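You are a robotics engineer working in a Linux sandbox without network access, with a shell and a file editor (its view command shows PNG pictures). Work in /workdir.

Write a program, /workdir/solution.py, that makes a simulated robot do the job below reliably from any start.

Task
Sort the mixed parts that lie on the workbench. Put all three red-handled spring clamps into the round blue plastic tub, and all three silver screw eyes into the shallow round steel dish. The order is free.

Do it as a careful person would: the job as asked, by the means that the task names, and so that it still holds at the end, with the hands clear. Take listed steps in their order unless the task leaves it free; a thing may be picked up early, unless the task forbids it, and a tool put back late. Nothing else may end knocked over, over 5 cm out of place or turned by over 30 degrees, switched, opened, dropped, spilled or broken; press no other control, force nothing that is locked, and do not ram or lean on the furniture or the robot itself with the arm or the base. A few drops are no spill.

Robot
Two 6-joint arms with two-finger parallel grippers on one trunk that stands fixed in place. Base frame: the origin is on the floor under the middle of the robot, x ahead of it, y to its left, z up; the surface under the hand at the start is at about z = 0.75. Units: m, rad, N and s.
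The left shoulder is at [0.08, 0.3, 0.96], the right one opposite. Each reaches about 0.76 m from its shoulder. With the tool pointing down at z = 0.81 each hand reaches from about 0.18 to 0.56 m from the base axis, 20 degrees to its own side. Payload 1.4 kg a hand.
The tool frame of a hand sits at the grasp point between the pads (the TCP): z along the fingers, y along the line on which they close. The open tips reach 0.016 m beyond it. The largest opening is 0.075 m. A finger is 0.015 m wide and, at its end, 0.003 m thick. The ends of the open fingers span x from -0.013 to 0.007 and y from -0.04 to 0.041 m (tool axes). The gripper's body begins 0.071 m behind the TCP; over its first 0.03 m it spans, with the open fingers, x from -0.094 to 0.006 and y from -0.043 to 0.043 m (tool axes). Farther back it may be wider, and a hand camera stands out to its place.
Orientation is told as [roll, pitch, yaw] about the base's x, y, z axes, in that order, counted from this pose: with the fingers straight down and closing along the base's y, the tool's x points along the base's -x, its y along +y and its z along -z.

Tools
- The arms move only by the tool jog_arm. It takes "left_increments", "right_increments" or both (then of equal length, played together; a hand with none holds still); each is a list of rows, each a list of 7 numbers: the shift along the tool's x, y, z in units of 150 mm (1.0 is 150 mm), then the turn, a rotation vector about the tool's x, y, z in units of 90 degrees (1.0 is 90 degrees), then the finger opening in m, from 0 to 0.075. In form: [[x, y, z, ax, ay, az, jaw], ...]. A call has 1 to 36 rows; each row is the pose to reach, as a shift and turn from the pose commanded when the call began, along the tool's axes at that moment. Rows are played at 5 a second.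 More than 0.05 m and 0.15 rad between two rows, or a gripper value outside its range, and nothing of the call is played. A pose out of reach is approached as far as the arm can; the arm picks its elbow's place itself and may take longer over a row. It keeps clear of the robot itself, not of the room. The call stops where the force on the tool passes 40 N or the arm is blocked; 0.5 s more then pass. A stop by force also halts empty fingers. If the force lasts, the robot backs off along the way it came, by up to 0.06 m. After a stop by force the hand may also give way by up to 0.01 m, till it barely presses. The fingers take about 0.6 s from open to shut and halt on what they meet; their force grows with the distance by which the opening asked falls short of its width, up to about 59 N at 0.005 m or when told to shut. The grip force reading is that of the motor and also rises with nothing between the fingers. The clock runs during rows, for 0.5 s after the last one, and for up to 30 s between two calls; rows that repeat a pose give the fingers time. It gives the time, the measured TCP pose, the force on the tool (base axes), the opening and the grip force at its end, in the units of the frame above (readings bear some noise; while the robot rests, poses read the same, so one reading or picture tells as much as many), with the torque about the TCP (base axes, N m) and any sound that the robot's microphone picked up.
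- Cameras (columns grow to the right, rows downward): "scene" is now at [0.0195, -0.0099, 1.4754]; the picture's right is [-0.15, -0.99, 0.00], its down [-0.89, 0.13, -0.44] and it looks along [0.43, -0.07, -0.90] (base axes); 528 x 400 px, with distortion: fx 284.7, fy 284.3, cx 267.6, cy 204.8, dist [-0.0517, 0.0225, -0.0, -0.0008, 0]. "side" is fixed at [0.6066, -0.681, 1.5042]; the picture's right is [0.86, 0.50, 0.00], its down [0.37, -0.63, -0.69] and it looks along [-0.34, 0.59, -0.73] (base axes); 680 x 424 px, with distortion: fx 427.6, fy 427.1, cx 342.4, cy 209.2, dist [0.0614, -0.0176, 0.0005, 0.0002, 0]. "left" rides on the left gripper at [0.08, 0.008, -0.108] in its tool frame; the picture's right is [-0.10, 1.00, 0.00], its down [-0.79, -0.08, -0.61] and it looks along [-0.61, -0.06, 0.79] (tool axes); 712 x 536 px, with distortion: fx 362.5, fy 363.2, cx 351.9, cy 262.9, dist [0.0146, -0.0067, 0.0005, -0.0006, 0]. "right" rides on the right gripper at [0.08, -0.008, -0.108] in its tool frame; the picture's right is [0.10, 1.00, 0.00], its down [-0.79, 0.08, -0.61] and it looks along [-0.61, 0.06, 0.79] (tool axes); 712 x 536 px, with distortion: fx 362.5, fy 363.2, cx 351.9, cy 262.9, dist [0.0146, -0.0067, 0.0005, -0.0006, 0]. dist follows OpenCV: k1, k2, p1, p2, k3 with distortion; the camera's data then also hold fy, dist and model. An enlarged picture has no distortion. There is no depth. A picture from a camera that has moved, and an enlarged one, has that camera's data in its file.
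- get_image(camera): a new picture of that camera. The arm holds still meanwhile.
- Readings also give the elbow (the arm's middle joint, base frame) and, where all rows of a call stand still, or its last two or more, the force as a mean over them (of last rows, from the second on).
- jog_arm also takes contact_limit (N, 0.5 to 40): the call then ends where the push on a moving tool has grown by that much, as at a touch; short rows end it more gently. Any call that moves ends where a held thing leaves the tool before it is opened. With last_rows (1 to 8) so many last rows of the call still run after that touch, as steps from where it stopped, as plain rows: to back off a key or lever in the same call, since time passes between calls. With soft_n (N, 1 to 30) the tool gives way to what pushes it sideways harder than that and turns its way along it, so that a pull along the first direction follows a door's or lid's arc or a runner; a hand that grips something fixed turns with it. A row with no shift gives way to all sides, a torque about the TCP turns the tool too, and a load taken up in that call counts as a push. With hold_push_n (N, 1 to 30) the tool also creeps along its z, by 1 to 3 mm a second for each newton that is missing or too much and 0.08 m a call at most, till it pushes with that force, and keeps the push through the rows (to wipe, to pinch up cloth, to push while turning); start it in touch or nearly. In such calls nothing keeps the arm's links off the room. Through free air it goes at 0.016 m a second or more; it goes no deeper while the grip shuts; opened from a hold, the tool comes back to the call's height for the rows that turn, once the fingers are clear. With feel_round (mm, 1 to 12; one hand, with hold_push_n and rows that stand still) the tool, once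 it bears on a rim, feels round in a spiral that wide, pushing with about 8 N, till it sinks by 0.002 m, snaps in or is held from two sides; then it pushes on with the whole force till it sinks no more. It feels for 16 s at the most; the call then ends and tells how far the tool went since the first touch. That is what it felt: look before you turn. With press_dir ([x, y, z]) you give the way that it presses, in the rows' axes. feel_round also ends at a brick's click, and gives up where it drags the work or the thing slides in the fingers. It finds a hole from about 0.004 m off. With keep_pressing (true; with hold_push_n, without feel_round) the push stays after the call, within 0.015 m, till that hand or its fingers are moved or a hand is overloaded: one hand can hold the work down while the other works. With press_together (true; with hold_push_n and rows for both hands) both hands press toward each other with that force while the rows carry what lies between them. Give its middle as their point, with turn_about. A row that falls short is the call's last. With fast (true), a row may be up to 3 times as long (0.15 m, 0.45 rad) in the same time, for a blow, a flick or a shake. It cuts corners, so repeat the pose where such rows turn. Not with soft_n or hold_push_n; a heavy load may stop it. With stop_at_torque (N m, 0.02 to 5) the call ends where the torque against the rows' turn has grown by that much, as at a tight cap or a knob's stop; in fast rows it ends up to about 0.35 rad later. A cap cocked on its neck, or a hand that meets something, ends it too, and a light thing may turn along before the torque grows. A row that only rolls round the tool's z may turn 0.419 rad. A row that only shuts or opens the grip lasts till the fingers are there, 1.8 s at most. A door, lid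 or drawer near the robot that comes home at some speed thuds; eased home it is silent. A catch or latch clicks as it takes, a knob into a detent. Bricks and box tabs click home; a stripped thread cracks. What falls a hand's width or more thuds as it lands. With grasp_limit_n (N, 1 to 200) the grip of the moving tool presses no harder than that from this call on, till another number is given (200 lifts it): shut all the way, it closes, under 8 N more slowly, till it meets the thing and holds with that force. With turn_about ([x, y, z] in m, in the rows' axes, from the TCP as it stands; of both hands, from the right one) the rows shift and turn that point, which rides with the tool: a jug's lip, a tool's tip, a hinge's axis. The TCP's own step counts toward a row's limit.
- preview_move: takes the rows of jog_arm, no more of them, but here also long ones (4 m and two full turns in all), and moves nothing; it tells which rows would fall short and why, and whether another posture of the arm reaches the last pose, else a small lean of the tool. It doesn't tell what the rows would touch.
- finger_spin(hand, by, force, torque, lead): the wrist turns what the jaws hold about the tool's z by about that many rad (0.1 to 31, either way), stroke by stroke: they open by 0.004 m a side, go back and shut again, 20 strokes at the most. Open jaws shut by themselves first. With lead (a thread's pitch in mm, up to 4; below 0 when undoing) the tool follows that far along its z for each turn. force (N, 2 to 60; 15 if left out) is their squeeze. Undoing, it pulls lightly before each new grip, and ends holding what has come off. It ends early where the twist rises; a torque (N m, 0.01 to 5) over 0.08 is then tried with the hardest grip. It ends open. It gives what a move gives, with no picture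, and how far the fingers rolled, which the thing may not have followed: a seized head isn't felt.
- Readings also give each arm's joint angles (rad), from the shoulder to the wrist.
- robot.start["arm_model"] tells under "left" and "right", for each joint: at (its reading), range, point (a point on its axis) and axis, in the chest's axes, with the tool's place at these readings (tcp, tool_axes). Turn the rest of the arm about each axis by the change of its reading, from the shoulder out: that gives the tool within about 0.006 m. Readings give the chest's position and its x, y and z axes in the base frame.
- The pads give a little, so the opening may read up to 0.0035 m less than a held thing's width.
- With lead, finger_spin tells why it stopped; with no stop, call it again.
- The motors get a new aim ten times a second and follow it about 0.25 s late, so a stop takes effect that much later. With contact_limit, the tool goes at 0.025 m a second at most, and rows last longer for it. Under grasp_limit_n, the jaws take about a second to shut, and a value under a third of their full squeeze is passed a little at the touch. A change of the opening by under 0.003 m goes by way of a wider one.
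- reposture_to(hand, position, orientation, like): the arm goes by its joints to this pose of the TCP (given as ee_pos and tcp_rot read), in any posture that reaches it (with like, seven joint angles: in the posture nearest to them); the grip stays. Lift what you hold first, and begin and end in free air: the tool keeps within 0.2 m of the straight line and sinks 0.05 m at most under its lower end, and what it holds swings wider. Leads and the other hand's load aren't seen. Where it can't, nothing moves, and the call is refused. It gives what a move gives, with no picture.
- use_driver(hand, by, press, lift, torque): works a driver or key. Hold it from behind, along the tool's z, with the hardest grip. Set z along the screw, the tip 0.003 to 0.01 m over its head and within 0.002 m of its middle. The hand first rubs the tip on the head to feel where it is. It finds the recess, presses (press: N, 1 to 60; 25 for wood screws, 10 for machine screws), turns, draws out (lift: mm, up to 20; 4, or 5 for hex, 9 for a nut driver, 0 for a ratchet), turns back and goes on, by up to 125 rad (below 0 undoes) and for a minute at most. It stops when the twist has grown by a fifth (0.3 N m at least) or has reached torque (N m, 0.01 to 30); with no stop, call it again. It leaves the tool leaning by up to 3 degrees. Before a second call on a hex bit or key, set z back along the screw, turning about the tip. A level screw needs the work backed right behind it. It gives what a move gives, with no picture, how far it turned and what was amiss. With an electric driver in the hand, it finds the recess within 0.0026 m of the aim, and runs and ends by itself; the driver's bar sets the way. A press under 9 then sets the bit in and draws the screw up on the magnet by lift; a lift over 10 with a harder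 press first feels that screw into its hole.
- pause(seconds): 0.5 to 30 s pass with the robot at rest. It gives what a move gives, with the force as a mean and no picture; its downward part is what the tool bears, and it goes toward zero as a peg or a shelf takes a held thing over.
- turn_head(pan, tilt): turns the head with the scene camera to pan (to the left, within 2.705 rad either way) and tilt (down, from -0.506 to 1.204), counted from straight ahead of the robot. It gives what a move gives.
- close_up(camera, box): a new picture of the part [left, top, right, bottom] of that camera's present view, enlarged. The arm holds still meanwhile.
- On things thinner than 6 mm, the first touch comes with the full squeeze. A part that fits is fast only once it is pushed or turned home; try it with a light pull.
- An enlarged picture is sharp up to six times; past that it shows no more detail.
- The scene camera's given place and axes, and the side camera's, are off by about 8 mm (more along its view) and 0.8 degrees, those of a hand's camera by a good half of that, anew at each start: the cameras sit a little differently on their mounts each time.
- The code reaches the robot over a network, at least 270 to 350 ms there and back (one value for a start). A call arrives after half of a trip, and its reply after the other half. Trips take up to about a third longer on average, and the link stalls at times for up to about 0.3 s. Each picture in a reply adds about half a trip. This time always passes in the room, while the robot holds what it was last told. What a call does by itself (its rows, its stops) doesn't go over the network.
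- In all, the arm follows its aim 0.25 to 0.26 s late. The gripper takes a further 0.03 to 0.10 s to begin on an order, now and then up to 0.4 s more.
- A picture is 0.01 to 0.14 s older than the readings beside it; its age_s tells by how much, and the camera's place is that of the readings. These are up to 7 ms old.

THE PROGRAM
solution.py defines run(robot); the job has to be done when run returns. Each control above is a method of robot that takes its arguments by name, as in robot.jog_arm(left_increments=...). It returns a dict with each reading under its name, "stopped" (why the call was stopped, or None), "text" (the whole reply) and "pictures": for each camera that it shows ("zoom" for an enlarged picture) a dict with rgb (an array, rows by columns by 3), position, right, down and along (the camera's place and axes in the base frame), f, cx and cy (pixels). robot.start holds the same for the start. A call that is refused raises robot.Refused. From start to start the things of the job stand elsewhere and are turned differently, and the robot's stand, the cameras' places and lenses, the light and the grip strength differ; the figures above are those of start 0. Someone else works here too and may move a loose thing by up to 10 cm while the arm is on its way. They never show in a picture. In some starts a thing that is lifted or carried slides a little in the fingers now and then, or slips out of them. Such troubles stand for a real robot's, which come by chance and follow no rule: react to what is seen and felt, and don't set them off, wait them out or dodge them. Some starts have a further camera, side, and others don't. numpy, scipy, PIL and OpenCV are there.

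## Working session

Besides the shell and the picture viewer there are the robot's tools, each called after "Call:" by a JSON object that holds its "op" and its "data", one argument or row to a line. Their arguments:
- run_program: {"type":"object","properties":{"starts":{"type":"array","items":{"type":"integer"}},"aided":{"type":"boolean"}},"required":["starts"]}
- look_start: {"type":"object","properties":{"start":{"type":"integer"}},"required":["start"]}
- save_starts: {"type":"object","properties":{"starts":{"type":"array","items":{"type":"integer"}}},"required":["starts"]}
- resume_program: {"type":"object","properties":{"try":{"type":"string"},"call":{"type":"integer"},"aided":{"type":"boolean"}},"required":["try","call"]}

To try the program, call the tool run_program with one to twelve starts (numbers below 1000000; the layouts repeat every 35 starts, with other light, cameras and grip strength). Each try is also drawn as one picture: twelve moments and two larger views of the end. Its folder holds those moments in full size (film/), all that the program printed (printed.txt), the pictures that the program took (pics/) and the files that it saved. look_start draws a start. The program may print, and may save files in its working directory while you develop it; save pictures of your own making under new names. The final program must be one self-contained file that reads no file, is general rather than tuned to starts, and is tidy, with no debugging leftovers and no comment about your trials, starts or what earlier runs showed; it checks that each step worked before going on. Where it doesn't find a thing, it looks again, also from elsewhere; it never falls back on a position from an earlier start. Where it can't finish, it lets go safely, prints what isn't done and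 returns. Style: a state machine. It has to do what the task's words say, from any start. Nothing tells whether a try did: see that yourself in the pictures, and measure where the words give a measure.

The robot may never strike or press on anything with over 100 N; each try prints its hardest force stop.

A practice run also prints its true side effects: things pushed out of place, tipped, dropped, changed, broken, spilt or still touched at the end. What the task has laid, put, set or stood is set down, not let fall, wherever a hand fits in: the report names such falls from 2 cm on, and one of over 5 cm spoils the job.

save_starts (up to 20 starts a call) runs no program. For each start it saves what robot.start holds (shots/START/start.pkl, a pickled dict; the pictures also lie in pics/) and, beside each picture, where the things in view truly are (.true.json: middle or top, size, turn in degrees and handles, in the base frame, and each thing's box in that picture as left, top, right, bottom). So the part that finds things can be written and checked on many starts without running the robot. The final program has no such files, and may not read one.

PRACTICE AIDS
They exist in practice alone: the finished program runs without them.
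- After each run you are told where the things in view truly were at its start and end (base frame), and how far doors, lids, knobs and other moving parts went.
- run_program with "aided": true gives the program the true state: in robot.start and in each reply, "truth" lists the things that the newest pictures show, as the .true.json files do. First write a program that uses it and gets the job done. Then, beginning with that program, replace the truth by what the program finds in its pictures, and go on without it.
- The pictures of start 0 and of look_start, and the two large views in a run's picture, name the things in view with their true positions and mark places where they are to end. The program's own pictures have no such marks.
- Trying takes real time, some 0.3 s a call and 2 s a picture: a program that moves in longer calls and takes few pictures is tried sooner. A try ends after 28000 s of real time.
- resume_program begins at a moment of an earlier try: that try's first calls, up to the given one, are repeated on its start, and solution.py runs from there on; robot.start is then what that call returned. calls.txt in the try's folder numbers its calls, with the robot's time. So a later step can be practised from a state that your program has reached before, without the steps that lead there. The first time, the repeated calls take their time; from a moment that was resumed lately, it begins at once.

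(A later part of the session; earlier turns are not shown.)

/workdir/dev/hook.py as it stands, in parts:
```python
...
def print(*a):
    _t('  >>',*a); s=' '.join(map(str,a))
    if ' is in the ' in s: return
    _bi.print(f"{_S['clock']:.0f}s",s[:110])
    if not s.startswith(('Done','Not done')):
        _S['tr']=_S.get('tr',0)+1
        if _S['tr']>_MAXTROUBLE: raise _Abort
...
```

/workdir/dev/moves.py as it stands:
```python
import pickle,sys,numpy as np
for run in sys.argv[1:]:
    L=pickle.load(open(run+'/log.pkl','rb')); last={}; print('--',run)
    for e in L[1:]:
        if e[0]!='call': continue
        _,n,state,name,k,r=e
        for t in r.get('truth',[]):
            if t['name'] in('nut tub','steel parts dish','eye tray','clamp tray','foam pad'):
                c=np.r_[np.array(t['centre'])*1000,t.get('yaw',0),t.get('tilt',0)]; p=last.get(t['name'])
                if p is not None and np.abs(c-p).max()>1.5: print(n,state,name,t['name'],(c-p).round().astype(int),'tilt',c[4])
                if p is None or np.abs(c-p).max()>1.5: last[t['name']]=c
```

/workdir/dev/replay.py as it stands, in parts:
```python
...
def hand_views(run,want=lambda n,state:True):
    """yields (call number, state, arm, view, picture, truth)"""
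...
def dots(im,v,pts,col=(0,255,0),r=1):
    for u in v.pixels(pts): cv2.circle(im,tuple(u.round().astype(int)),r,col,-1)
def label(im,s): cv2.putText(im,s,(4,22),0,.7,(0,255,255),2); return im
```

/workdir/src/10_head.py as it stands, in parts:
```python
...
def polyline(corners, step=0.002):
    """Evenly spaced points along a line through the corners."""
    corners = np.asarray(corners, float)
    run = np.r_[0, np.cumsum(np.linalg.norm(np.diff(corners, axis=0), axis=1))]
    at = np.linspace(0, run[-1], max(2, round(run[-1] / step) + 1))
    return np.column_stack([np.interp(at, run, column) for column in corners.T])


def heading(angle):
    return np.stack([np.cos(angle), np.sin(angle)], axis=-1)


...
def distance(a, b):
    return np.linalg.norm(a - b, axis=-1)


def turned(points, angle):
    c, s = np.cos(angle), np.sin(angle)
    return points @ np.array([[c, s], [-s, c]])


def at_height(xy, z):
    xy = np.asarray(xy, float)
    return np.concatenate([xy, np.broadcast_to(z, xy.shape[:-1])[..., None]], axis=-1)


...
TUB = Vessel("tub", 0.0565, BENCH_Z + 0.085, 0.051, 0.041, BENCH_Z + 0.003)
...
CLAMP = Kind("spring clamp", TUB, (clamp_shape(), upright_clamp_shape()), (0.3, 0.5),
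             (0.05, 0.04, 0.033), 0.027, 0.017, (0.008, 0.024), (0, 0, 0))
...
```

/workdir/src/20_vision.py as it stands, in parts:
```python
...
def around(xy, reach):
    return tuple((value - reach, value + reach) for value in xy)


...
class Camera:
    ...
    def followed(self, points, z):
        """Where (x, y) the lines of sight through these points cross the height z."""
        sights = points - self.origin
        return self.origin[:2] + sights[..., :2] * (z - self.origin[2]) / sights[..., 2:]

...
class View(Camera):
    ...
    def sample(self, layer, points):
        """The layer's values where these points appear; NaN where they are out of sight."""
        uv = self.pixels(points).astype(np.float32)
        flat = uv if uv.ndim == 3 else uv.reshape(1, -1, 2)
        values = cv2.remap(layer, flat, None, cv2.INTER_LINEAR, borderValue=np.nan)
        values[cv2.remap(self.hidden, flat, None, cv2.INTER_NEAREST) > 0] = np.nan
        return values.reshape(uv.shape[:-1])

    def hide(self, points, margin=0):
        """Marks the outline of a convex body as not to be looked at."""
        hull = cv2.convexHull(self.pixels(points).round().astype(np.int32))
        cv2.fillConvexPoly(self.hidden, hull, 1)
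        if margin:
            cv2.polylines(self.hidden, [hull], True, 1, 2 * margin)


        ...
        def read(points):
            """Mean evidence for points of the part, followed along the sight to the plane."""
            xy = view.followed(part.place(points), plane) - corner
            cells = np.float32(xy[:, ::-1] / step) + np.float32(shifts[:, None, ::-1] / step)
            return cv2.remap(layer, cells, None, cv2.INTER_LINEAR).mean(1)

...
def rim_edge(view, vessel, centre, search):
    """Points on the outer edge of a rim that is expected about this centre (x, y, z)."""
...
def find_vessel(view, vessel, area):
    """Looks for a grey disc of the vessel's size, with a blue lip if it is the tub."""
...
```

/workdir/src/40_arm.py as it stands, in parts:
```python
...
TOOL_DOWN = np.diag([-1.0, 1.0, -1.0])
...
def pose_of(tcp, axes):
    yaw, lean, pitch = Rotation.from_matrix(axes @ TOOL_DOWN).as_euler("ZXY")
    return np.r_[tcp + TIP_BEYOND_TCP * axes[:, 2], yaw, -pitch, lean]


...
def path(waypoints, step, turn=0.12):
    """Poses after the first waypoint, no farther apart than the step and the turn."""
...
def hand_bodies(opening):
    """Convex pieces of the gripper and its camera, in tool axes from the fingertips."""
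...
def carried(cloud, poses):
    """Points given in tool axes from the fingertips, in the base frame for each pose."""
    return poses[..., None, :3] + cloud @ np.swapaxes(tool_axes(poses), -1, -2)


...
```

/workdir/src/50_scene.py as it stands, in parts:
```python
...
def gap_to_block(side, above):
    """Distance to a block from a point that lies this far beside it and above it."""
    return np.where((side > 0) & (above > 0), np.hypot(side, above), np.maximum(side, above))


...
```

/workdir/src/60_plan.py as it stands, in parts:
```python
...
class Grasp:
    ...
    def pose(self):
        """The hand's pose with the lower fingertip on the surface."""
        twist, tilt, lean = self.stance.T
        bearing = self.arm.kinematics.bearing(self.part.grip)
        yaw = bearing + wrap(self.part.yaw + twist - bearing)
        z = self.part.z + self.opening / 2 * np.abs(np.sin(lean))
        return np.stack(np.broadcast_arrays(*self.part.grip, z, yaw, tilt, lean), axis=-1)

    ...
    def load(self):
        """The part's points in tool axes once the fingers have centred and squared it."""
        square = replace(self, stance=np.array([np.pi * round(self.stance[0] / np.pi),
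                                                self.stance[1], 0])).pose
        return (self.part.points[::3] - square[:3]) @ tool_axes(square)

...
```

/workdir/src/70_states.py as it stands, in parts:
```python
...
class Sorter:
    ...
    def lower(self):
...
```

```bash
cd /workdir && cat > dev/t1.py <<'E'
exec(open('dev/replay.py').read())
ims=[]
for n,state,a,v,pic,T in hand_views('runs/011_start10',lambda n,s:n in(12,14,16,18,20,34,51,53,55,88,90,92)):
    tub=[t for t in T if t[0] is TUB][0][1]
    im=pic['rgb'].copy(); im[v.hidden>0]//=2
    c=np.r_[tub[:2],TUB.rim_z]
    e=rim_edge(v,TUB,c,.010)
    dots(im,v,c+at_height(TUB.radius*heading(np.linspace(0,6.28,40)),0),(255,0,0),2); dots(im,v,e,(0,255,0),2)
    ims.append(label(im,f'{n} z{a.pose[2]:.3f} t{a.pose[4]:.2f} e{len(e)}'))
import inspect; print(inspect.getsource(mont)[:300] if 'mont' in globals() else [k for k in globals() if 'mont' in k.lower()])
rows=[np.hstack([cv2.resize(i,(475,357),interpolation=cv2.INTER_AREA) for i in ims[k:k+4]]) for k in range(0,12,4)]
cv2.imwrite('dev/m1.png',np.vstack(rows)[...,::-1])
L=pickle.load(open('runs/011_start10/log.pkl','rb'))
print([t for t in L[0][1]['truth'] if 'tub' in t['name'] or 'dish' in t['name']])
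E
rm -f dev/m1.png; python dev/t1.py; cat dev/mont.py
```

```text
def mont(ims, cols, w=None):
    if w: ims=[cv2.resize(i,(w,int(i.shape[0]*w/i.shape[1])),interpolation=cv2.INTER_AREA if i.shape[1]>w else cv2.INTER_CUBIC) for i in ims]
    H=max(i.shape[0] for i in ims); W=max(i.shape[1] for i in ims)
    rows=(len(ims)+cols-1)//cols
    o=np.zeros((rows*H,cols*W
[{'name': 'nut tub', 'centre': [0.487, -0.067, 0.792], 'size': [0.113, 0.113, 0.085], 'yaw': -38.0, 'tilt': 0, 'foot_top_z': [0.75, 0.835]}, {'name': 'steel parts dish', 'centre': [0.53, 0.1, 0.771], 'size': [0.15, 0.146, 0.042], 'yaw': -90.0, 'tilt': 0, 'foot_top_z': [0.75, 0.792]}]
import cv2, numpy as np, sys
def mont(ims, cols, w=None):
    if w: ims=[cv2.resize(i,(w,int(i.shape[0]*w/i.shape[1])),interpolation=cv2.INTER_AREA if i.shape[1]>w else cv2.INTER_CUBIC) for i in ims]
    H=max(i.shape[0] for i in ims); W=max(i.shape[1] for i in ims)
    rows=(len(ims)+cols-1)//cols
    o=np.zeros((rows*H,cols*W,3),np.uint8)
    for k,i in enumerate(ims):
        if i.ndim==2: i=cv2.cvtColor(i,cv2.COLOR_GRAY2BGR)
        o[(k//cols)*H:(k//cols)*H+i.shape[0],(k%cols)*W:(k%cols)*W+i.shape[1]]=i
    return o
if __name__=='__main__':
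    out=sys.argv[1]; cols=int(sys.argv[2]); w=int(sys.argv[3])
    ims=[]
    for f in sys.argv[4:]:
        i=cv2.imread(f)
        if w: i=cv2.resize(i,(w,int(i.shape[0]*w/i.shape[1])),interpolation=cv2.INTER_AREA if i.shape[1]>w else cv2.INTER_CUBIC)
        cv2.putText(i,f[-34:],(4,14),0,0.45,(0,255,255),1)
        ims.append(i)
    cv2.imwrite(out,mont(ims,cols))
```

View /workdir/dev/m1.png

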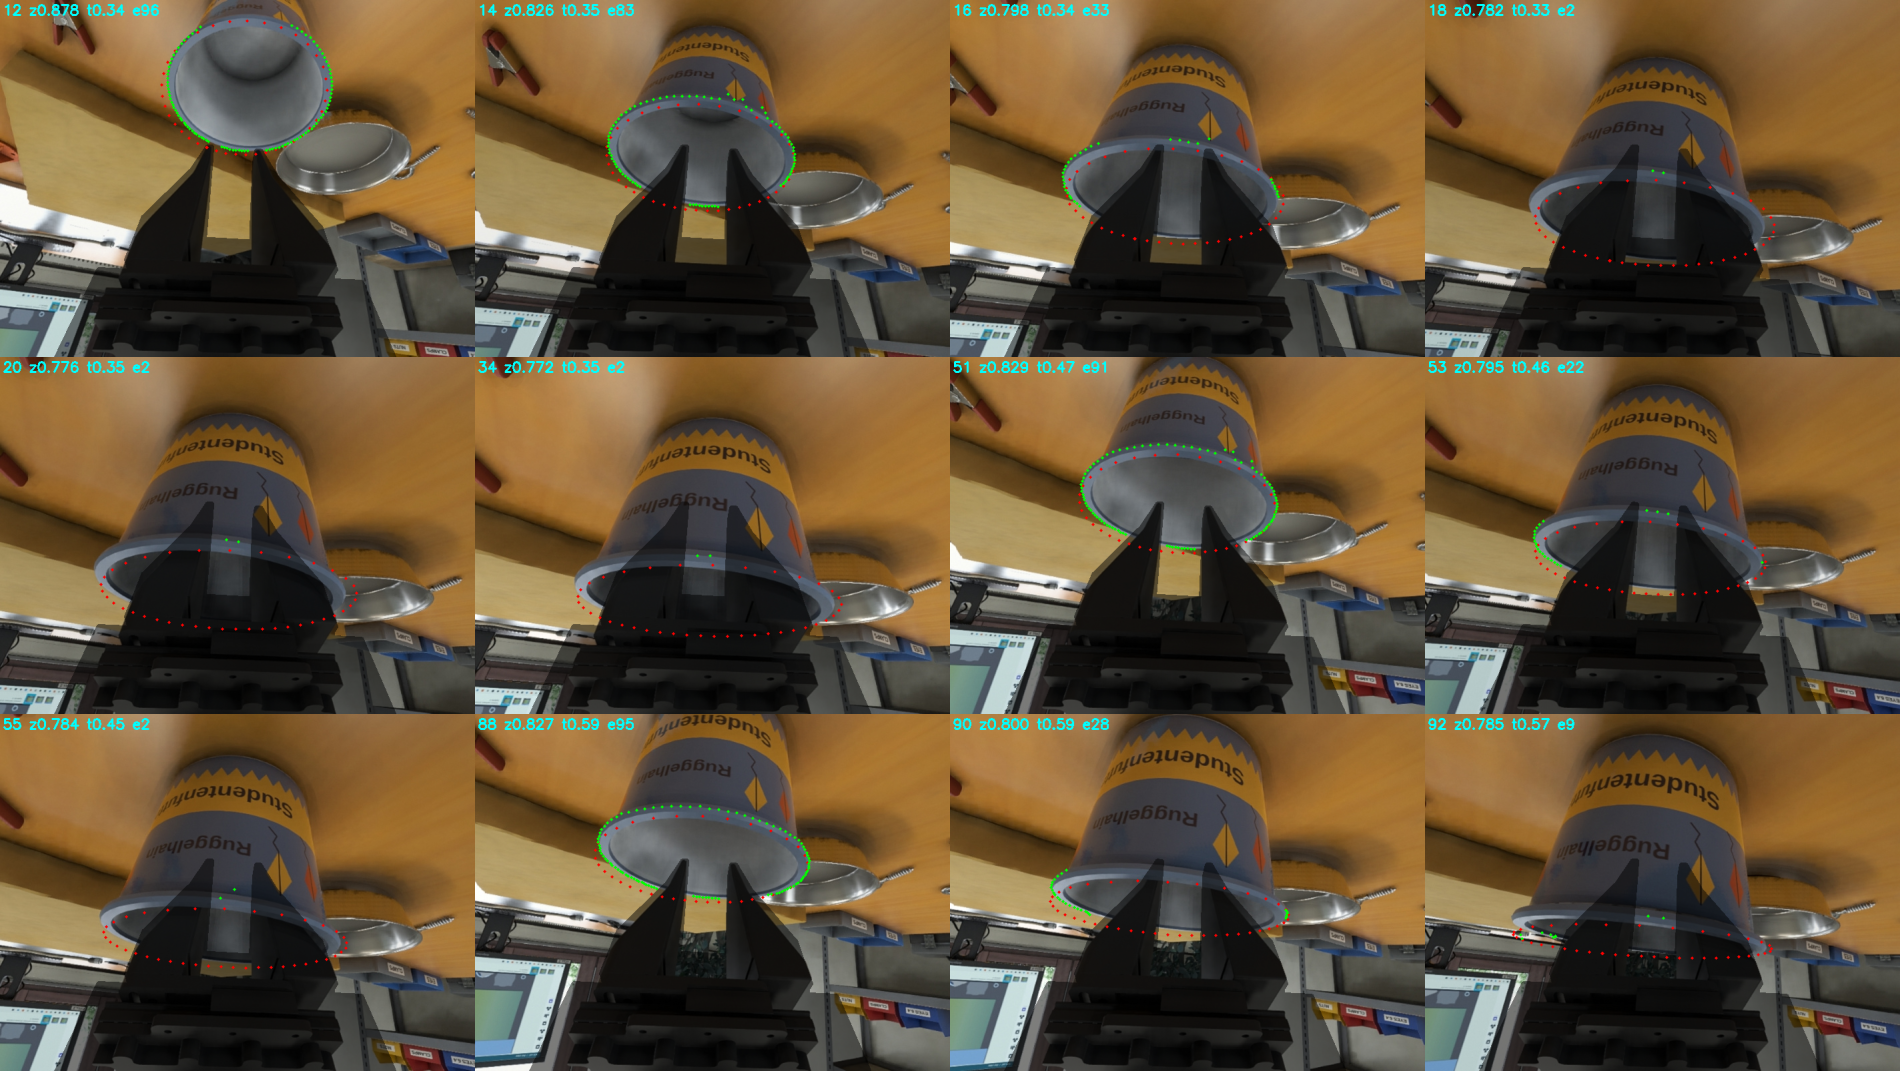

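```bash
cd /workdir && cat > dev/t2.py <<'E'
exec(open('dev/replay.py').read())
import os
if not os.path.exists('dev/tubviews.pkl'):
    D=[]
    for run in sorted(glob.glob('runs/010_start*'))+['runs/011_start10']:
        want=(lambda n,s:s in('carry','lower','let_go')) if '010' in run else (lambda n,s:n in(12,14,49,51,86,88))
        for n,state,a,v,pic,T in hand_views(run,want):
            tub=[t for t in T if t[0] is TUB][0][1]
            if distance(a.pose[:2],tub[:2])>.05: continue
            cl=[t[1] for t in T if t[0] is CLAMP and distance(t[1],a.pose[:3])<.03]
            if cl: v.hide(cl[0]+at_height(.026*heading(np.linspace(0,6.28,12)),0),8)
            c=find_vessel(v,TUB,around(tub[:2],.03))
            if c is None: print('none',run,n); continue
            e=rim_edge(v,TUB,c,.006)
            D.append(dict(run=run,n=n,state=state,o=v.origin,e=e,c=c,tub=tub,pose=a.pose,cl=cl[0] if cl else None))
    pickle.dump(D,open('dev/tubviews.pkl','wb'))
D=pickle.load(open('dev/tubviews.pkl','rb'))
def fit(d,h,dr,h0=0):
    o,e=d['o'],d['e']; s=e-o
    fol=lambda z:o[:2]+s[:,:2]*(z-o[2])/s[:,2:]
    mis=lambda c:np.minimum(distance(fol(c[2]-h0),c[:2])+dr,distance(fol(c[2]-h),c[:2]))-.0565
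    r=least_squares(lambda c:mis(c)/.001,d['c'],loss='cauchy',x_scale=.001)
    return r.x,r.cost/len(e)
for h in(0,.002,.003,.004,.005,.006,.007):
  for dr in(0,.001,.002):
    R=[fit(d,h,dr) for d in D]; 
    zz={s:np.array([(d['cl'][2]-.835)-(d['pose'][2]-r[0][2]) for d,r in zip(D,R) if d['state']==s and d['cl'] is not None])*1000 for s in('carry','lower')}
    df=np.array([np.r_[turned((R[i+1][0]-R[i][0])[:2],-D[i]['pose'][3]),(R[i+1][0]-R[i][0])[2]] for i in range(len(D)-1) if D[i]['pose'][2]>.85 and D[i+1]['pose'][2]<.84 and D[i+1]['n']-D[i]['n']<5])*1000
    print(h,dr,'cost %.3f'%np.mean([r[1] for r in R]),'clamp above tips',{s:(z.mean().round(1),z.std().round(1)) for s,z in zz.items()},'2nd-1st',df.mean(0).round(1),df.std(0).round(1))
E
python dev/t2.py | sed 's/np.float64//g'
```

```text
none runs/011_start10 88
0 0 cost 0.230 clamp above tips {'carry': ((0.1), (1.2)), 'lower': ((0.5), (1.5))} 2nd-1st [ 0.2 -1.7  0.1] [2.3 1.8 0.8]
0 0.001 cost 0.230 clamp above tips {'carry': ((0.1), (1.2)), 'lower': ((0.5), (1.5))} 2nd-1st [ 0.2 -1.7  0.1] [2.3 1.8 0.8]
0 0.002 cost 0.230 clamp above tips {'carry': ((0.1), (1.2)), 'lower': ((0.5), (1.5))} 2nd-1st [ 0.2 -1.7  0.1] [2.3 1.8 0.8]
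0.002 0 cost 0.226 clamp above tips {'carry': ((-0.1), (1.2)), 'lower': ((0.5), (1.4))} 2nd-1st [ 0.8 -1.5  0.1] [2.3 1.7 0.7]
0.002 0.001 cost 0.225 clamp above tips {'carry': ((1.5), (1.3)), 'lower': ((1.6), (1.4))} 2nd-1st [ 0.5 -1.6 -0.3] [2.4 1.8 0.8]
0.002 0.002 cost 0.226 clamp above tips {'carry': ((2.0), (1.2)), 'lower': ((2.1), (1.5))} 2nd-1st [ 0.3 -1.7 -0.4] [2.3 1.8 0.8]
0.003 0 cost 0.234 clamp above tips {'carry': ((-0.1), (1.2)), 'lower': ((0.4), (1.4))} 2nd-1st [ 1.  -1.5  0.1] [2.3 1.7 0.7]
0.003 0.001 cost 0.240 clamp above tips {'carry': ((1.6), (1.3)), 'lower': ((1.7), (1.3))} 2nd-1st [ 0.9 -1.6 -0.3] [2.4 1.8 0.9]
0.003 0.002 cost 0.236 clamp above tips {'carry': ((2.6), (1.3)), 'lower': ((2.6), (1.3))} 2nd-1st [ 0.5 -1.7 -0.5] [2.4 1.9 1.1]
0.004 0 cost 0.249 clamp above tips {'carry': ((-0.2), (1.2)), 'lower': ((0.3), (1.3))} 2nd-1st [ 1.2 -1.4  0.1] [2.3 1.7 0.7]
0.004 0.001 cost 0.262 clamp above tips {'carry': ((1.6), (1.3)), 'lower': ((1.6), (1.2))} 2nd-1st [ 1.2 -1.5 -0.4] [2.5 1.8 0.9]
0.004 0.002 cost 0.263 clamp above tips {'carry': ((2.9), (1.4)), 'lower': ((2.7), (1.3))} 2nd-1st [ 1.  -1.7 -0.8] [2.5 1.9 1.1]
0.005 0 cost 0.268 clamp above tips {'carry': ((-0.3), (1.2)), 'lower': ((0.3), (1.2))} 2nd-1st [ 1.3 -1.4  0.2] [2.2 1.7 0.8]
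0.005 0.001 cost 0.290 clamp above tips {'carry': ((1.5), (1.3)), 'lower': ((1.5), (1.2))} 2nd-1st [ 1.3 -1.4 -0.4] [2.  1.7 0.9]
0.005 0.002 cost 0.297 clamp above tips {'carry': ((3.0), (1.4)), 'lower': ((2.6), (1.3))} 2nd-1st [ 1.4 -1.5 -0.9] [2.8 1.8 1.1]
0.006 0 cost 0.291 clamp above tips {'carry': ((-0.4), (1.2)), 'lower': ((0.2), (1.2))} 2nd-1st [ 1.5 -1.3  0.2] [2.1 1.6 0.8]
0.006 0.001 cost 0.319 clamp above tips {'carry': ((1.4), (1.3)), 'lower': ((1.3), (1.2))} 2nd-1st [ 1.4 -1.4 -0.2] [1.9 1.7 1.1]
0.006 0.002 cost 0.336 clamp above tips {'carry': ((3.0), (1.5)), 'lower': ((2.6), (1.4))} 2nd-1st [ 1.6 -1.5 -0.7] [3.  1.9 1.1]
0.007 0 cost 0.317 clamp above tips {'carry': ((-0.5), (1.2)), 'lower': ((0.1), (1.2))} 2nd-1st [ 1.6 -1.2  0.2] [2.  1.6 0.8]
0.007 0.001 cost 0.350 clamp above tips {'carry': ((1.3), (1.3)), 'lower': ((1.2), (1.2))} 2nd-1st [ 1.7 -1.3 -0.4] [1.9 1.7 0.9]
0.007 0.002 cost 0.374 clamp above tips {'carry': ((3.0), (1.5)), 'lower': ((2.6), (1.6))} 2nd-1st [ 1.6 -1.4 -0.9] [2.2 2.1 1.1]
```

```bash
cd /workdir && cat > dev/t3.py <<'E'
exec(open('dev/replay.py').read())
L=pickle.load(open('runs/011_start10/log.pkl','rb')); prev=None
def dense(w): return np.vstack([polyline(p,.002) for b in hand_bodies(w) for p in itertools.combinations(b,2)])
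C=dense(.027)
for e in L[1:]:
    if e[0]!='call' or e[3]!='jog_arm': continue
    _,n,state,name,k,r=e
    t=[x for x in r.get('truth',[]) if x['name']=='nut tub']
    if not t or n>120: continue
    tub=np.array(t[0]['centre'][:2]); mv=tub-prev if prev is not None else 0*tub; prev=tub
    ax=Rotation.from_euler('xyz',r['right_tcp_rot']).as_matrix()@TOOL_DOWN; p=pose_of(np.array(r['right_ee_pos']),ax)
    if p[2]>.79: continue
    P=carried(C,p); rad=distance(P[:,:2],tub); wall=np.interp(P[:,2],(TUB.floor_z,TUB.rim_z),(TUB.floor_radius,TUB.mouth_radius))
    side=np.where(rad-TUB.radius>.025,rad-TUB.radius,wall-rad); g=gap_to_block(side,P[:,2]-TUB.rim_z)
    loc=turned(P[:,:2]-tub,-p[3]); out=''
    for nm,m in(('back',C[:,0]>0),('front',C[:,0]<-.005)):
        i=np.where(m,g,1).argmin(); out+=f' {nm} {g[i]*1000:5.1f} @{(C[i]*1000).round().astype(int)}'
    print(n,f't{p[4]:.2f} d{(.835-p[2])*1000:.0f}',(turned(p[:2]-tub,-p[3])*1000).round().astype(int),'mv',(turned(mv,-p[3])*1000).round().astype(int),f"T{t[0]['tilt']:.0f}",out)
E
python dev/t3.py
```

```text
17 t0.33 d53 [-1 -1] mv [0 0] T0  back   4.6 @[  6 -38 -59] front  10.9 @[ -6 -38 -59]
19 t0.35 d59 [4 0] mv [0 0] T0  back   5.9 @[  6 -38 -66] front   7.7 @[-43 -34 -50]
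21 t0.35 d61 [11 -6] mv [6 6] T1  back   3.6 @[  6 -38 -68] front  -0.8 @[-42 -33 -49]
23 t0.32 d71 [-3 -6] mv [-17   0] T0  back  -3.5 @[  6 -38 -72] front   0.3 @[-49 -37 -58]
25 t0.35 d60 [11 -7] mv [2 0] T0  back   3.5 @[  6 -38 -66] front  -0.9 @[-41 -32 -47]
27 t0.35 d61 [4 4] mv [7 3] T0  back   4.2 @[  6  38 -66] front   5.2 @[-43  34 -50]
29 t0.35 d61 [  4 -16] mv [ 1 -6] T2  back  -7.4 @[  6 -38 -59] front  -3.5 @[-40 -32 -46]
31 t0.35 d61 [ 4 -4] mv [0 0] T0  back   2.2 @[  6 -38 -68] front   3.9 @[-43 -34 -50]
33 t0.35 d64 [ 5 -2] mv [0 0] T0  back   3.8 @[  6 -38 -70] front   3.4 @[-45 -35 -53]
35 t0.34 d68 [ 5 -5] mv [7 3] T0  back   0.9 @[  6 -38 -75] front  -0.4 @[-47 -36 -55]
37 t0.35 d73 [ 0 -5] mv [-10   0] T0  back  -2.5 @[  6 -38 -77] front   0.5 @[-50 -38 -59]
39 t0.35 d68 [ 5 -5] mv [1 0] T0  back   1.3 @[  6 -38 -75] front   0.4 @[-47 -36 -55]
41 t0.34 d68 [ 3 -2] mv [2 6] T1  back   2.6 @[  6 -38 -75] front   3.2 @[-48 -36 -56]
43 t0.34 d68 [  3 -13] mv [ 0 -6] T3  back  -6.4 @[  6 -38 -66] front  -4.0 @[-44 -34 -52]
45 t0.34 d69 [ 2 -8] mv [0 1] T0  back  -2.4 @[  6 -38 -72] front  -0.5 @[-47 -36 -55]
54 t0.45 d52 [7 1] mv [0 0] T0  back   4.9 @[  6  38 -63] front  10.9 @[ -6  38 -59]
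56 t0.47 d58 [14 -1] mv [-1  2] T0  back   7.0 @[  6 -38 -70] front   7.2 @[-41 -32 -47]
58 t0.47 d61 [19 -6] mv [6 6] T0  back   3.8 @[  6 -38 -72] front  -0.3 @[-41 -32 -47]
60 t0.44 d71 [ 7 -7] mv [-18   0] T0  back  -3.6 @[  6 -38 -77] front   0.7 @[-48 -36 -56]
62 t0.47 d62 [19 -6] mv [4 0] T0  back   3.3 @[  6 -38 -72] front  -0.7 @[-41 -32 -47]
64 t0.46 d63 [14  0] mv [4 6] T0  back   6.3 @[  6 -38 -75] front   5.6 @[-43 -34 -50]
66 t0.46 d63 [ 13 -13] mv [  2 -11] T0  back  -4.8 @[  6 -38 -66] front  -2.6 @[-40 -32 -46]
68 t0.46 d62 [13 -1] mv [1 0] T0  back   4.5 @[  6 -38 -75] front   5.9 @[-43 -34 -50]
70 t0.46 d66 [13 -1] mv [-1  0] T0  back   4.6 @[  6 -38 -79] front   4.7 @[-45 -35 -53]
72 t0.46 d67 [15 -5] mv [7 4] T0  back   1.7 @[  6 -38 -79] front   0.1 @[-44 -34 -52]
74 t0.46 d74 [ 9 -5] mv [-10   0] T0  back  -2.1 @[  6 -38 -79] front   1.1 @[-49 -37 -58]
76 t0.46 d67 [16 -4] mv [0 0] T0  back   2.9 @[  6 -38 -79] front   0.6 @[-44 -34 -52]
78 t0.46 d68 [13 -2] mv [3 6] T0  back   2.9 @[  6 -38 -79] front   3.6 @[-47 -36 -55]
80 t0.46 d68 [ 12 -11] mv [ 2 -8] T0  back  -4.4 @[  6 -38 -72] front  -2.0 @[-43 -34 -50]
82 t0.46 d68 [12 -4] mv [0 0] T0  back   0.3 @[  6 -38 -79] front   2.6 @[-47 -36 -55]
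91 t0.57 d51 [18  4] mv [0 0] T0  back   4.1 @[  6  38 -64] front   8.9 @[ -6  38 -59]
93 t0.59 d59 [24  0] mv [-2  3] T0  back   6.5 @[  6  38 -77] front   6.2 @[-40  32 -46]
95 t0.59 d63 [27 -7] mv [8 7] T0  back   1.6 @[  6 -38 -79] front  -1.1 @[-40 -32 -46]
97 t0.56 d73 [17 -5] mv [-20  -3] T0  back  -6.1 @[  8 -40 -84] front   1.4 @[ -6 -44 -84]
99 t0.59 d63 [27 -5] mv [5 2] T0  back   2.6 @[  8 -44 -84] front   0.0 @[-41 -32 -47]
101 t0.59 d63 [24  0] mv [3 6] T0  back   3.0 @[  8  44 -84] front   5.4 @[-42  33 -49]
103 t0.59 d63 [ 21 -12] mv [  3 -13] T0  back  -4.4 @[  6 -38 -72] front  -1.8 @[-40 -32 -46]
105 t0.59 d63 [22 -1] mv [-1  0] T0  back   2.4 @[  8  44 -84] front   5.3 @[-42 -33 -49]
107 t0.57 d70 [20 -2] mv [0 1] T0  back  -3.3 @[  8 -42 -84] front   3.6 @[-47 -36 -55]
109 t0.58 d69 [24 -5] mv [7 4] T0  back  -2.5 @[  8 -40 -84] front  -0.6 @[-44 -34 -52]
111 t0.57 d74 [18 -4] mv [-11  -1] T0  back  -7.4 @[  8 -44 -84] front   0.1 @[ -6 -44 -84]
113 t0.58 d68 [18 -4] mv [6 1] T1  back  -2.3 @[  8 -44 -84] front   3.6 @[-45 -35 -53]
115 t0.57 d70 [17 -4] mv [ 0 10] T0  back  -3.5 @[  8 -44 -84] front   3.3 @[-47 -36 -55]
117 t0.57 d70 [18 -6] mv [  0 -17] T0  back  -3.9 @[  8 -38 -84] front   1.5 @[-47 -36 -55]
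119 t0.57 d71 [18 -4] mv [0 6] T0  back  -4.3 @[  8 -40 -84] front   2.6 @[-47 -36 -55]
```

```bash
cd /workdir
grep -n -B22 -A22 -i "trouble" runs/010_start5/trace.txt | cut -c1-230; python dev/moves.py runs/010_start13
```

```text
66-     plan_grasp ('l', 'clamp[310 -295]y2.37 s0.67', ('[312 -297 750]/-1.03 0.70 0.00', [2.89, 0.7, 0.0], 0.033, 2.47)) 0.3s
67-     plan_release None 0.5s
68-== approach t=66 right pose [130 -549 980]/-1.30 0.01 -0.01 aim [130 -550 980]/-1.30 0.00 0.00 herr -1.9
69-  38 73.7 rep r n0 [322 -300 937]/-0.00 0.10 0.00 F [2 -0 2] w74.9   
70-  39 preview_move  log#53 {'every row is in reach': ''}
71-  40 76.8 jog r n9 [278 -314 874]/-0.77 0.10 0.29 F [4 -2 1] w74.9   
72-  41 get_image right log#55 
73-     find_parts clamp[373 -371]y-2.81 s0.87 clamp[318 -282]y2.43 s0.68 0.2s
74-     find_vessel ('tub', '[417 -236 834]') 0.0s
75-     find_vessel ('dish', None) 0.0s
76-     plan_grasp ('r', 'clamp[318 -282]y2.43 s0.68', ('[320 -284 756]/-0.71 0.10 0.30', [3.14, 0.1, 0.3], 0.04, 1.41)) 0.3s
77-== descend t=77 right pose [278 -314 875]/-0.77 0.10 0.29 aim [277 -315 875]/-0.78 0.10 0.30 herr -1.9
78-  42 79.6 jog r n1 [283 -304 872]/-0.72 0.09 0.29 F [-2 0 -0] w39.8   
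79-  43 82.5 jog r n10 [323 -284 788]/-0.71 0.10 0.31 F [-0 -1 3] w39.8   
80-  44 get_image right log#61 
81-     find_parts clampU[377 -345]y-0.54 s1.05 clamp[316 -283]y2.44 s0.64 0.3s
82-  45 84.7 jog r n2 [317 -284 784]/-0.71 0.10 0.30 F [1 -1 2] w39.8   
83-  46 89.1 jog r n18 [319 -285 757]/-0.71 0.10 0.30 F [-0 -1 8] w39.8 {'hold_push_n': 4}  
84-  47 get_image right log#65 
85-     find_parts clampU[360 -341]y-0.58 s1.19 clamp[315 -283]y2.43 s0.62 0.2s
86-== grip t=89 right pose [319 -284 756]/-0.71 0.10 0.30 aim [316 -285 746]/-0.70 0.10 0.29 herr 0.9
87-  48 91.2 jog r n2 [317 -285 755]/-0.71 0.10 0.30 F [-1 0 1] w27.1  stopped in row 1 (right hand): the force on the tool passed its limit  {'stops so far': '1, the hardest at 40 N'}
88:  >> Trouble in GRIP: stopped in row 1 (right hand): the force on the tool passed its limit at 40 N (the readings are from after the stop)
89-== recover t=91 right pose [317 -285 754]/-0.71 0.10 0.30 aim [317 -285 754]/-0.71 0.10 0.30 herr 0.9
90-  49 93.6 jog r n8 [315 -286 876]/-0.71 0.09 0.29 F [-1 1 -3] w27.1   {'stops so far': '1, the hardest at 40 N'}
91-  >> spring clamp: the try was broken off
92-== survey t=94 right pose [315 -286 875]/-0.71 0.09 0.29 aim [317 -285 880]/-0.71 0.10 0.30 herr 0.9
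93-  50 96.3 jog r n9 [319 -299 940]/-0.00 0.10 0.00 F [-6 -0 -4] w27.1   {'stops so far': '1, the hardest at 40 N'}
94-  51 98.2 rep r n0 [130 -549 981]/-1.30 0.00 -0.00 F [-1 5 -4] w27.1   {'stops so far': '1, the hardest at 40 N'}
95-     find_vessel ('tub', '[409 -250 842]') 0.1s
96-     find_vessel ('dish', '[437 -12 808]') 0.1s
97-     find_parts clamp[363 -388]y-2.85 s0.87 clamp[310 -295]y2.36 s0.69 clamp[435 -489]y-1.18 s0.61 0.8s
98-     find_parts w eye[454 132]y2.05 s1.12 w eye[339 275]y0.37 s1.11 w eye[637 -531]y-0.88 s0.50 1.1s
99-== choose t=98 right pose [130 -549 980]/-1.30 0.00 -0.00 aim [130 -550 980]/-1.30 0.00 0.00 herr 0.9
100-     plan_grasp ('r', 'w eye[339 275]y0.37 s1.11', ('[351 280 753]/0.62 0.70 0.15', [0.25, 0.7, 0.15], 0.036, 1.64)) 0.3s
101-     plan_release ('[467 -19 763]/0.60 0.70 0.00', 0.0) 2.8s
102-     plan_grasp ('l', 'w eye[339 275]y0.37 s1.11', ('[351 280 750]/0.37 0.10 0.00', [0.0, 0.1, 0.0], 0.036, 0.09)) 0.3s
103-     plan_release ('[449 -37 763]/-0.71 0.34 0.00', 0.12) 0.3s
104-== approach t=98 right pose [130 -549 980]/-1.30 0.00 -0.00 aim [130 -550 980]/-1.30 0.00 0.00 herr 0.9
105-  55 109.4 rep l n0 [320 299 939]/0.01 0.10 -0.01 F [4 1 2] w74.8   {'stops so far': '1, the hardest at 40 N'}
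106-  56 preview_move  log#79 {'every row is in reach': ''}
107-  57 111.5 jog l n4 [340 275 878]/0.37 0.11 -0.01 F [1 0 1] w74.8   {'stops so far': '1, the hardest at 40 N'}
108-  58 get_image left log#81 
109-     find_parts w eye[343 286]y0.35 s1.16 0.1s
110-     find_vessel ('tub', None) 0.0s
-- runs/010_start13
89 let_go jog_arm nut tub [4 2 1 1 0] tilt 0.0
90 let_go jog_arm nut tub [  -1    0   -1 -359    0] tilt 0.0
122 let_go jog_arm nut tub [5 3 1 1 0] tilt 0.0
```

```bash
cd /workdir && cat > dev/t4.py <<'E'
exec(open('dev/replay.py').read())
def probe(view,vessel,xy):
    def misfit(centre): return distance(view.followed(edge, centre[2]), centre[:2]) - vessel.radius
    centre = np.r_[xy, vessel.rim_z]
    for search in (0.010, 0.004):
        edge = rim_edge(view, vessel, centre, search)
        if len(edge) < 40: return f'few {len(edge)}'
        centre = least_squares(lambda c: np.r_[misfit(c) / 0.001, (c[2] - vessel.rim_z) / 0.005],centre, loss="cauchy", x_scale=0.001).x
    on_rim = edge[np.abs(misfit(centre)) < 0.002]
    lip, wall = (view.sample(view.saturation, centre + (on_rim - centre) * share) for share in (0.96, 0.75))
    return f'edge {len(edge)} on {len(on_rim)} blue {np.median(np.nan_to_num(wall - lip)):.2f} c {((centre-np.r_[xy,vessel.rim_z])*1000).round()}'
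for run,want in [('runs/011_start10',lambda n,s:n in(12,14,49,51,86,88))]+[(r,lambda n,s:s=='lower') for r in sorted(glob.glob('runs/010_start*'))]:
  for n,state,a,v,pic,T in hand_views(run,want):
    tub=[t for t in T if t[0] is TUB][0][1]
    print(run[5:],n,a.pose[[2,4]].round(3),probe(v,TUB,tub[:2]))
E
python dev/t4.py
```

```text
011_start10 12 [0.878 0.345] edge 105 on 105 blue 0.19 c [-3.  3. -4.]
011_start10 14 [0.826 0.35 ] edge 89 on 80 blue 0.22 c [-2. -0. -4.]
011_start10 49 [0.87  0.447] edge 112 on 107 blue 0.20 c [-3.  2. -2.]
011_start10 51 [0.829 0.473] edge 97 on 76 blue 0.23 c [-2.  1. -4.]
011_start10 86 [0.873 0.57 ] edge 105 on 78 blue 0.21 c [-1.  4. -3.]
011_start10 88 [0.827 0.589] edge 100 on 56 blue 0.23 c [-0.  2. -4.]
010_start1 84 [0.823 0.351] edge 93 on 78 blue 0.25 c [ 2.  2. -2.]
010_start1 113 [0.829 0.485] edge 101 on 99 blue 0.26 c [3. 7. 0.]
010_start1 180 [0.827 0.502] edge 101 on 70 blue 0.33 c [9. 4. 2.]
010_start10 26 [0.825 0.353] edge 97 on 80 blue 0.21 c [-0.  0. -5.]
010_start10 115 [0.822 0.35 ] edge 95 on 79 blue 0.24 c [ 1. -0. -5.]
010_start10 176 [0.82  0.349] edge 95 on 72 blue 0.19 c [ 1. -1. -6.]
010_start13 86 [0.828 0.347] edge 96 on 96 blue 0.23 c [ 4.  5. -4.]
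010_start13 119 [0.825 0.351] edge 94 on 94 blue 0.24 c [ 3.  5. -4.]
010_start13 180 [0.824 0.35 ] edge 95 on 95 blue 0.23 c [ 4.  5. -4.]
010_start5 105 [0.821 0.347] edge 96 on 94 blue 0.23 c [ 3.  0. -4.]
010_start5 140 [0.818 0.343] edge 94 on 92 blue 0.22 c [ 3.  2. -4.]
010_start5 203 [0.828 0.349] edge 98 on 96 blue 0.22 c [ 2.  2. -5.]
```

```bash
cd /workdir && cat dev/data.py; cat > dev/t5.py <<'E'
import json,glob,numpy as np
for s in range(20):
    T={}
    for f in glob.glob(f'shots/{s}/pics/*.true.json'):
        d=json.load(open(f)); d=d if isinstance(d,list) else [v for v in d.values() if isinstance(v,list)][0]
        for t in d: T[(t['name'],tuple(t['centre']))]=t
    g=lambda n:[np.array(k[1][:2]) for k in T if k[0]==n]
    tub,dish=g('nut tub')[0],g('steel parts dish')[0]
    def seg(a,b,c): t=np.clip((c-a)@(b-a)/((b-a)@(b-a)),0,1); return np.linalg.norm(a+t*(b-a)-c)
    f=lambda v:f'{v[0]*100:.0f},{v[1]*100:.0f}'
    print(s,'tub',f(tub),'dish',f(dish),'| clamps',*[f(c)+('*' if seg(c,tub,dish)<.11 else '') for c in g('spring clamp')],'| eyes',*[f(c)+('*' if seg(c,dish,tub)<.1 else '') for c in g('screw eye')])
E
python dev/t5.py
```

```text
import pickle,glob,numpy as np
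def load(run):
    st,L=pickle.load(open(run+'/log.pkl','rb')); out=[]; last=st
    truth={}
    for n,t,k,r in L:
        if 'left_ee_pos' in r: last=r
        for c,p in r['pictures'].items(): out.append(dict(tag=t,cam=k['camera'],kind=c,pic=p,read=last,truth=r.get('truth',[])))
    return st,out
0 tub 44,-14 dish 44,11 | clamps 28,-26 44,-40 34,-31 | eyes 43,28 32,-4 28,21
1 tub 56,-16 dish 54,9 | clamps 47,-10 57,-40 51,-31 | eyes 46,30 38,3 55,22
2 tub 56,-18 dish 53,1 | clamps 43,-18 55,-43 38,-20 | eyes 50,20 36,-4 43,32
3 tub 46,-15 dish 44,1 | clamps 30,-20 39,-26 40,-40 | eyes 41,17 28,-6 30,7
4 tub 51,-17 dish 47,1 | clamps 34,-24 41,-35 49,-36 | eyes 53,23 40,15 31,23
5 tub 42,-24 dish 44,-0 | clamps 31,-29 45,-47 38,-38 | eyes 45,14 29,-10 33,28
6 tub 38,-18 dish 50,3 | clamps 33,-34 54,-45 40,-34 | eyes 44,30 33,2 49,18
7 tub 42,-12 dish 43,5 | clamps 30,-16 42,-27 44,-34 | eyes 28,20 27,-1 32,33
8 tub 48,-12 dish 45,8 | clamps 34,-13 41,-40 45,-31 | eyes 39,30 32,-3 39,20
9 tub 43,-14 dish 43,7 | clamps 30,-13 46,-37 35,-37 | eyes 39,33 30,1 30,19
10 tub 49,-7 dish 53,10 | clamps 36,-23 57,-22 46,-20 | eyes 49,22 40,20 42,32
11 tub 42,-14 dish 44,4 | clamps 28,-11 44,-36 30,-33 | eyes 39,34 28,5 40,18
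12 tub 50,-27 dish 49,0 | clamps 33,-16 54,-42 43,-43 | eyes 43,15 34,12 36,25
13 tub 48,-14 dish 49,1 | clamps 43,-24 53,-35 35,-25 | eyes 46,19 34,-5 34,19
14 tub 45,-15 dish 43,10 | clamps 42,-1* 40,-31 44,-24 | eyes 40,32 28,2 35,24
15 tub 51,-14 dish 46,3 | clamps 38,-10 44,-39 39,-19 | eyes 43,31 32,-1 37,16
16 tub 46,-22 dish 43,-2 | clamps 27,-18 33,-30 31,-38 | eyes 46,14 28,4 28,18
17 tub 37,-11 dish 43,5 | clamps 39,-26 49,-35 32,-22 | eyes 35,20 27,4 34,28
18 tub 50,-12 dish 47,5 | clamps 32,-14 50,-30 39,-24 | eyes 52,26 33,7 39,26
19 tub 52,-14 dish 53,5 | clamps 40,-6 47,-43 40,-25 | eyes 52,20 40,2 40,17
```

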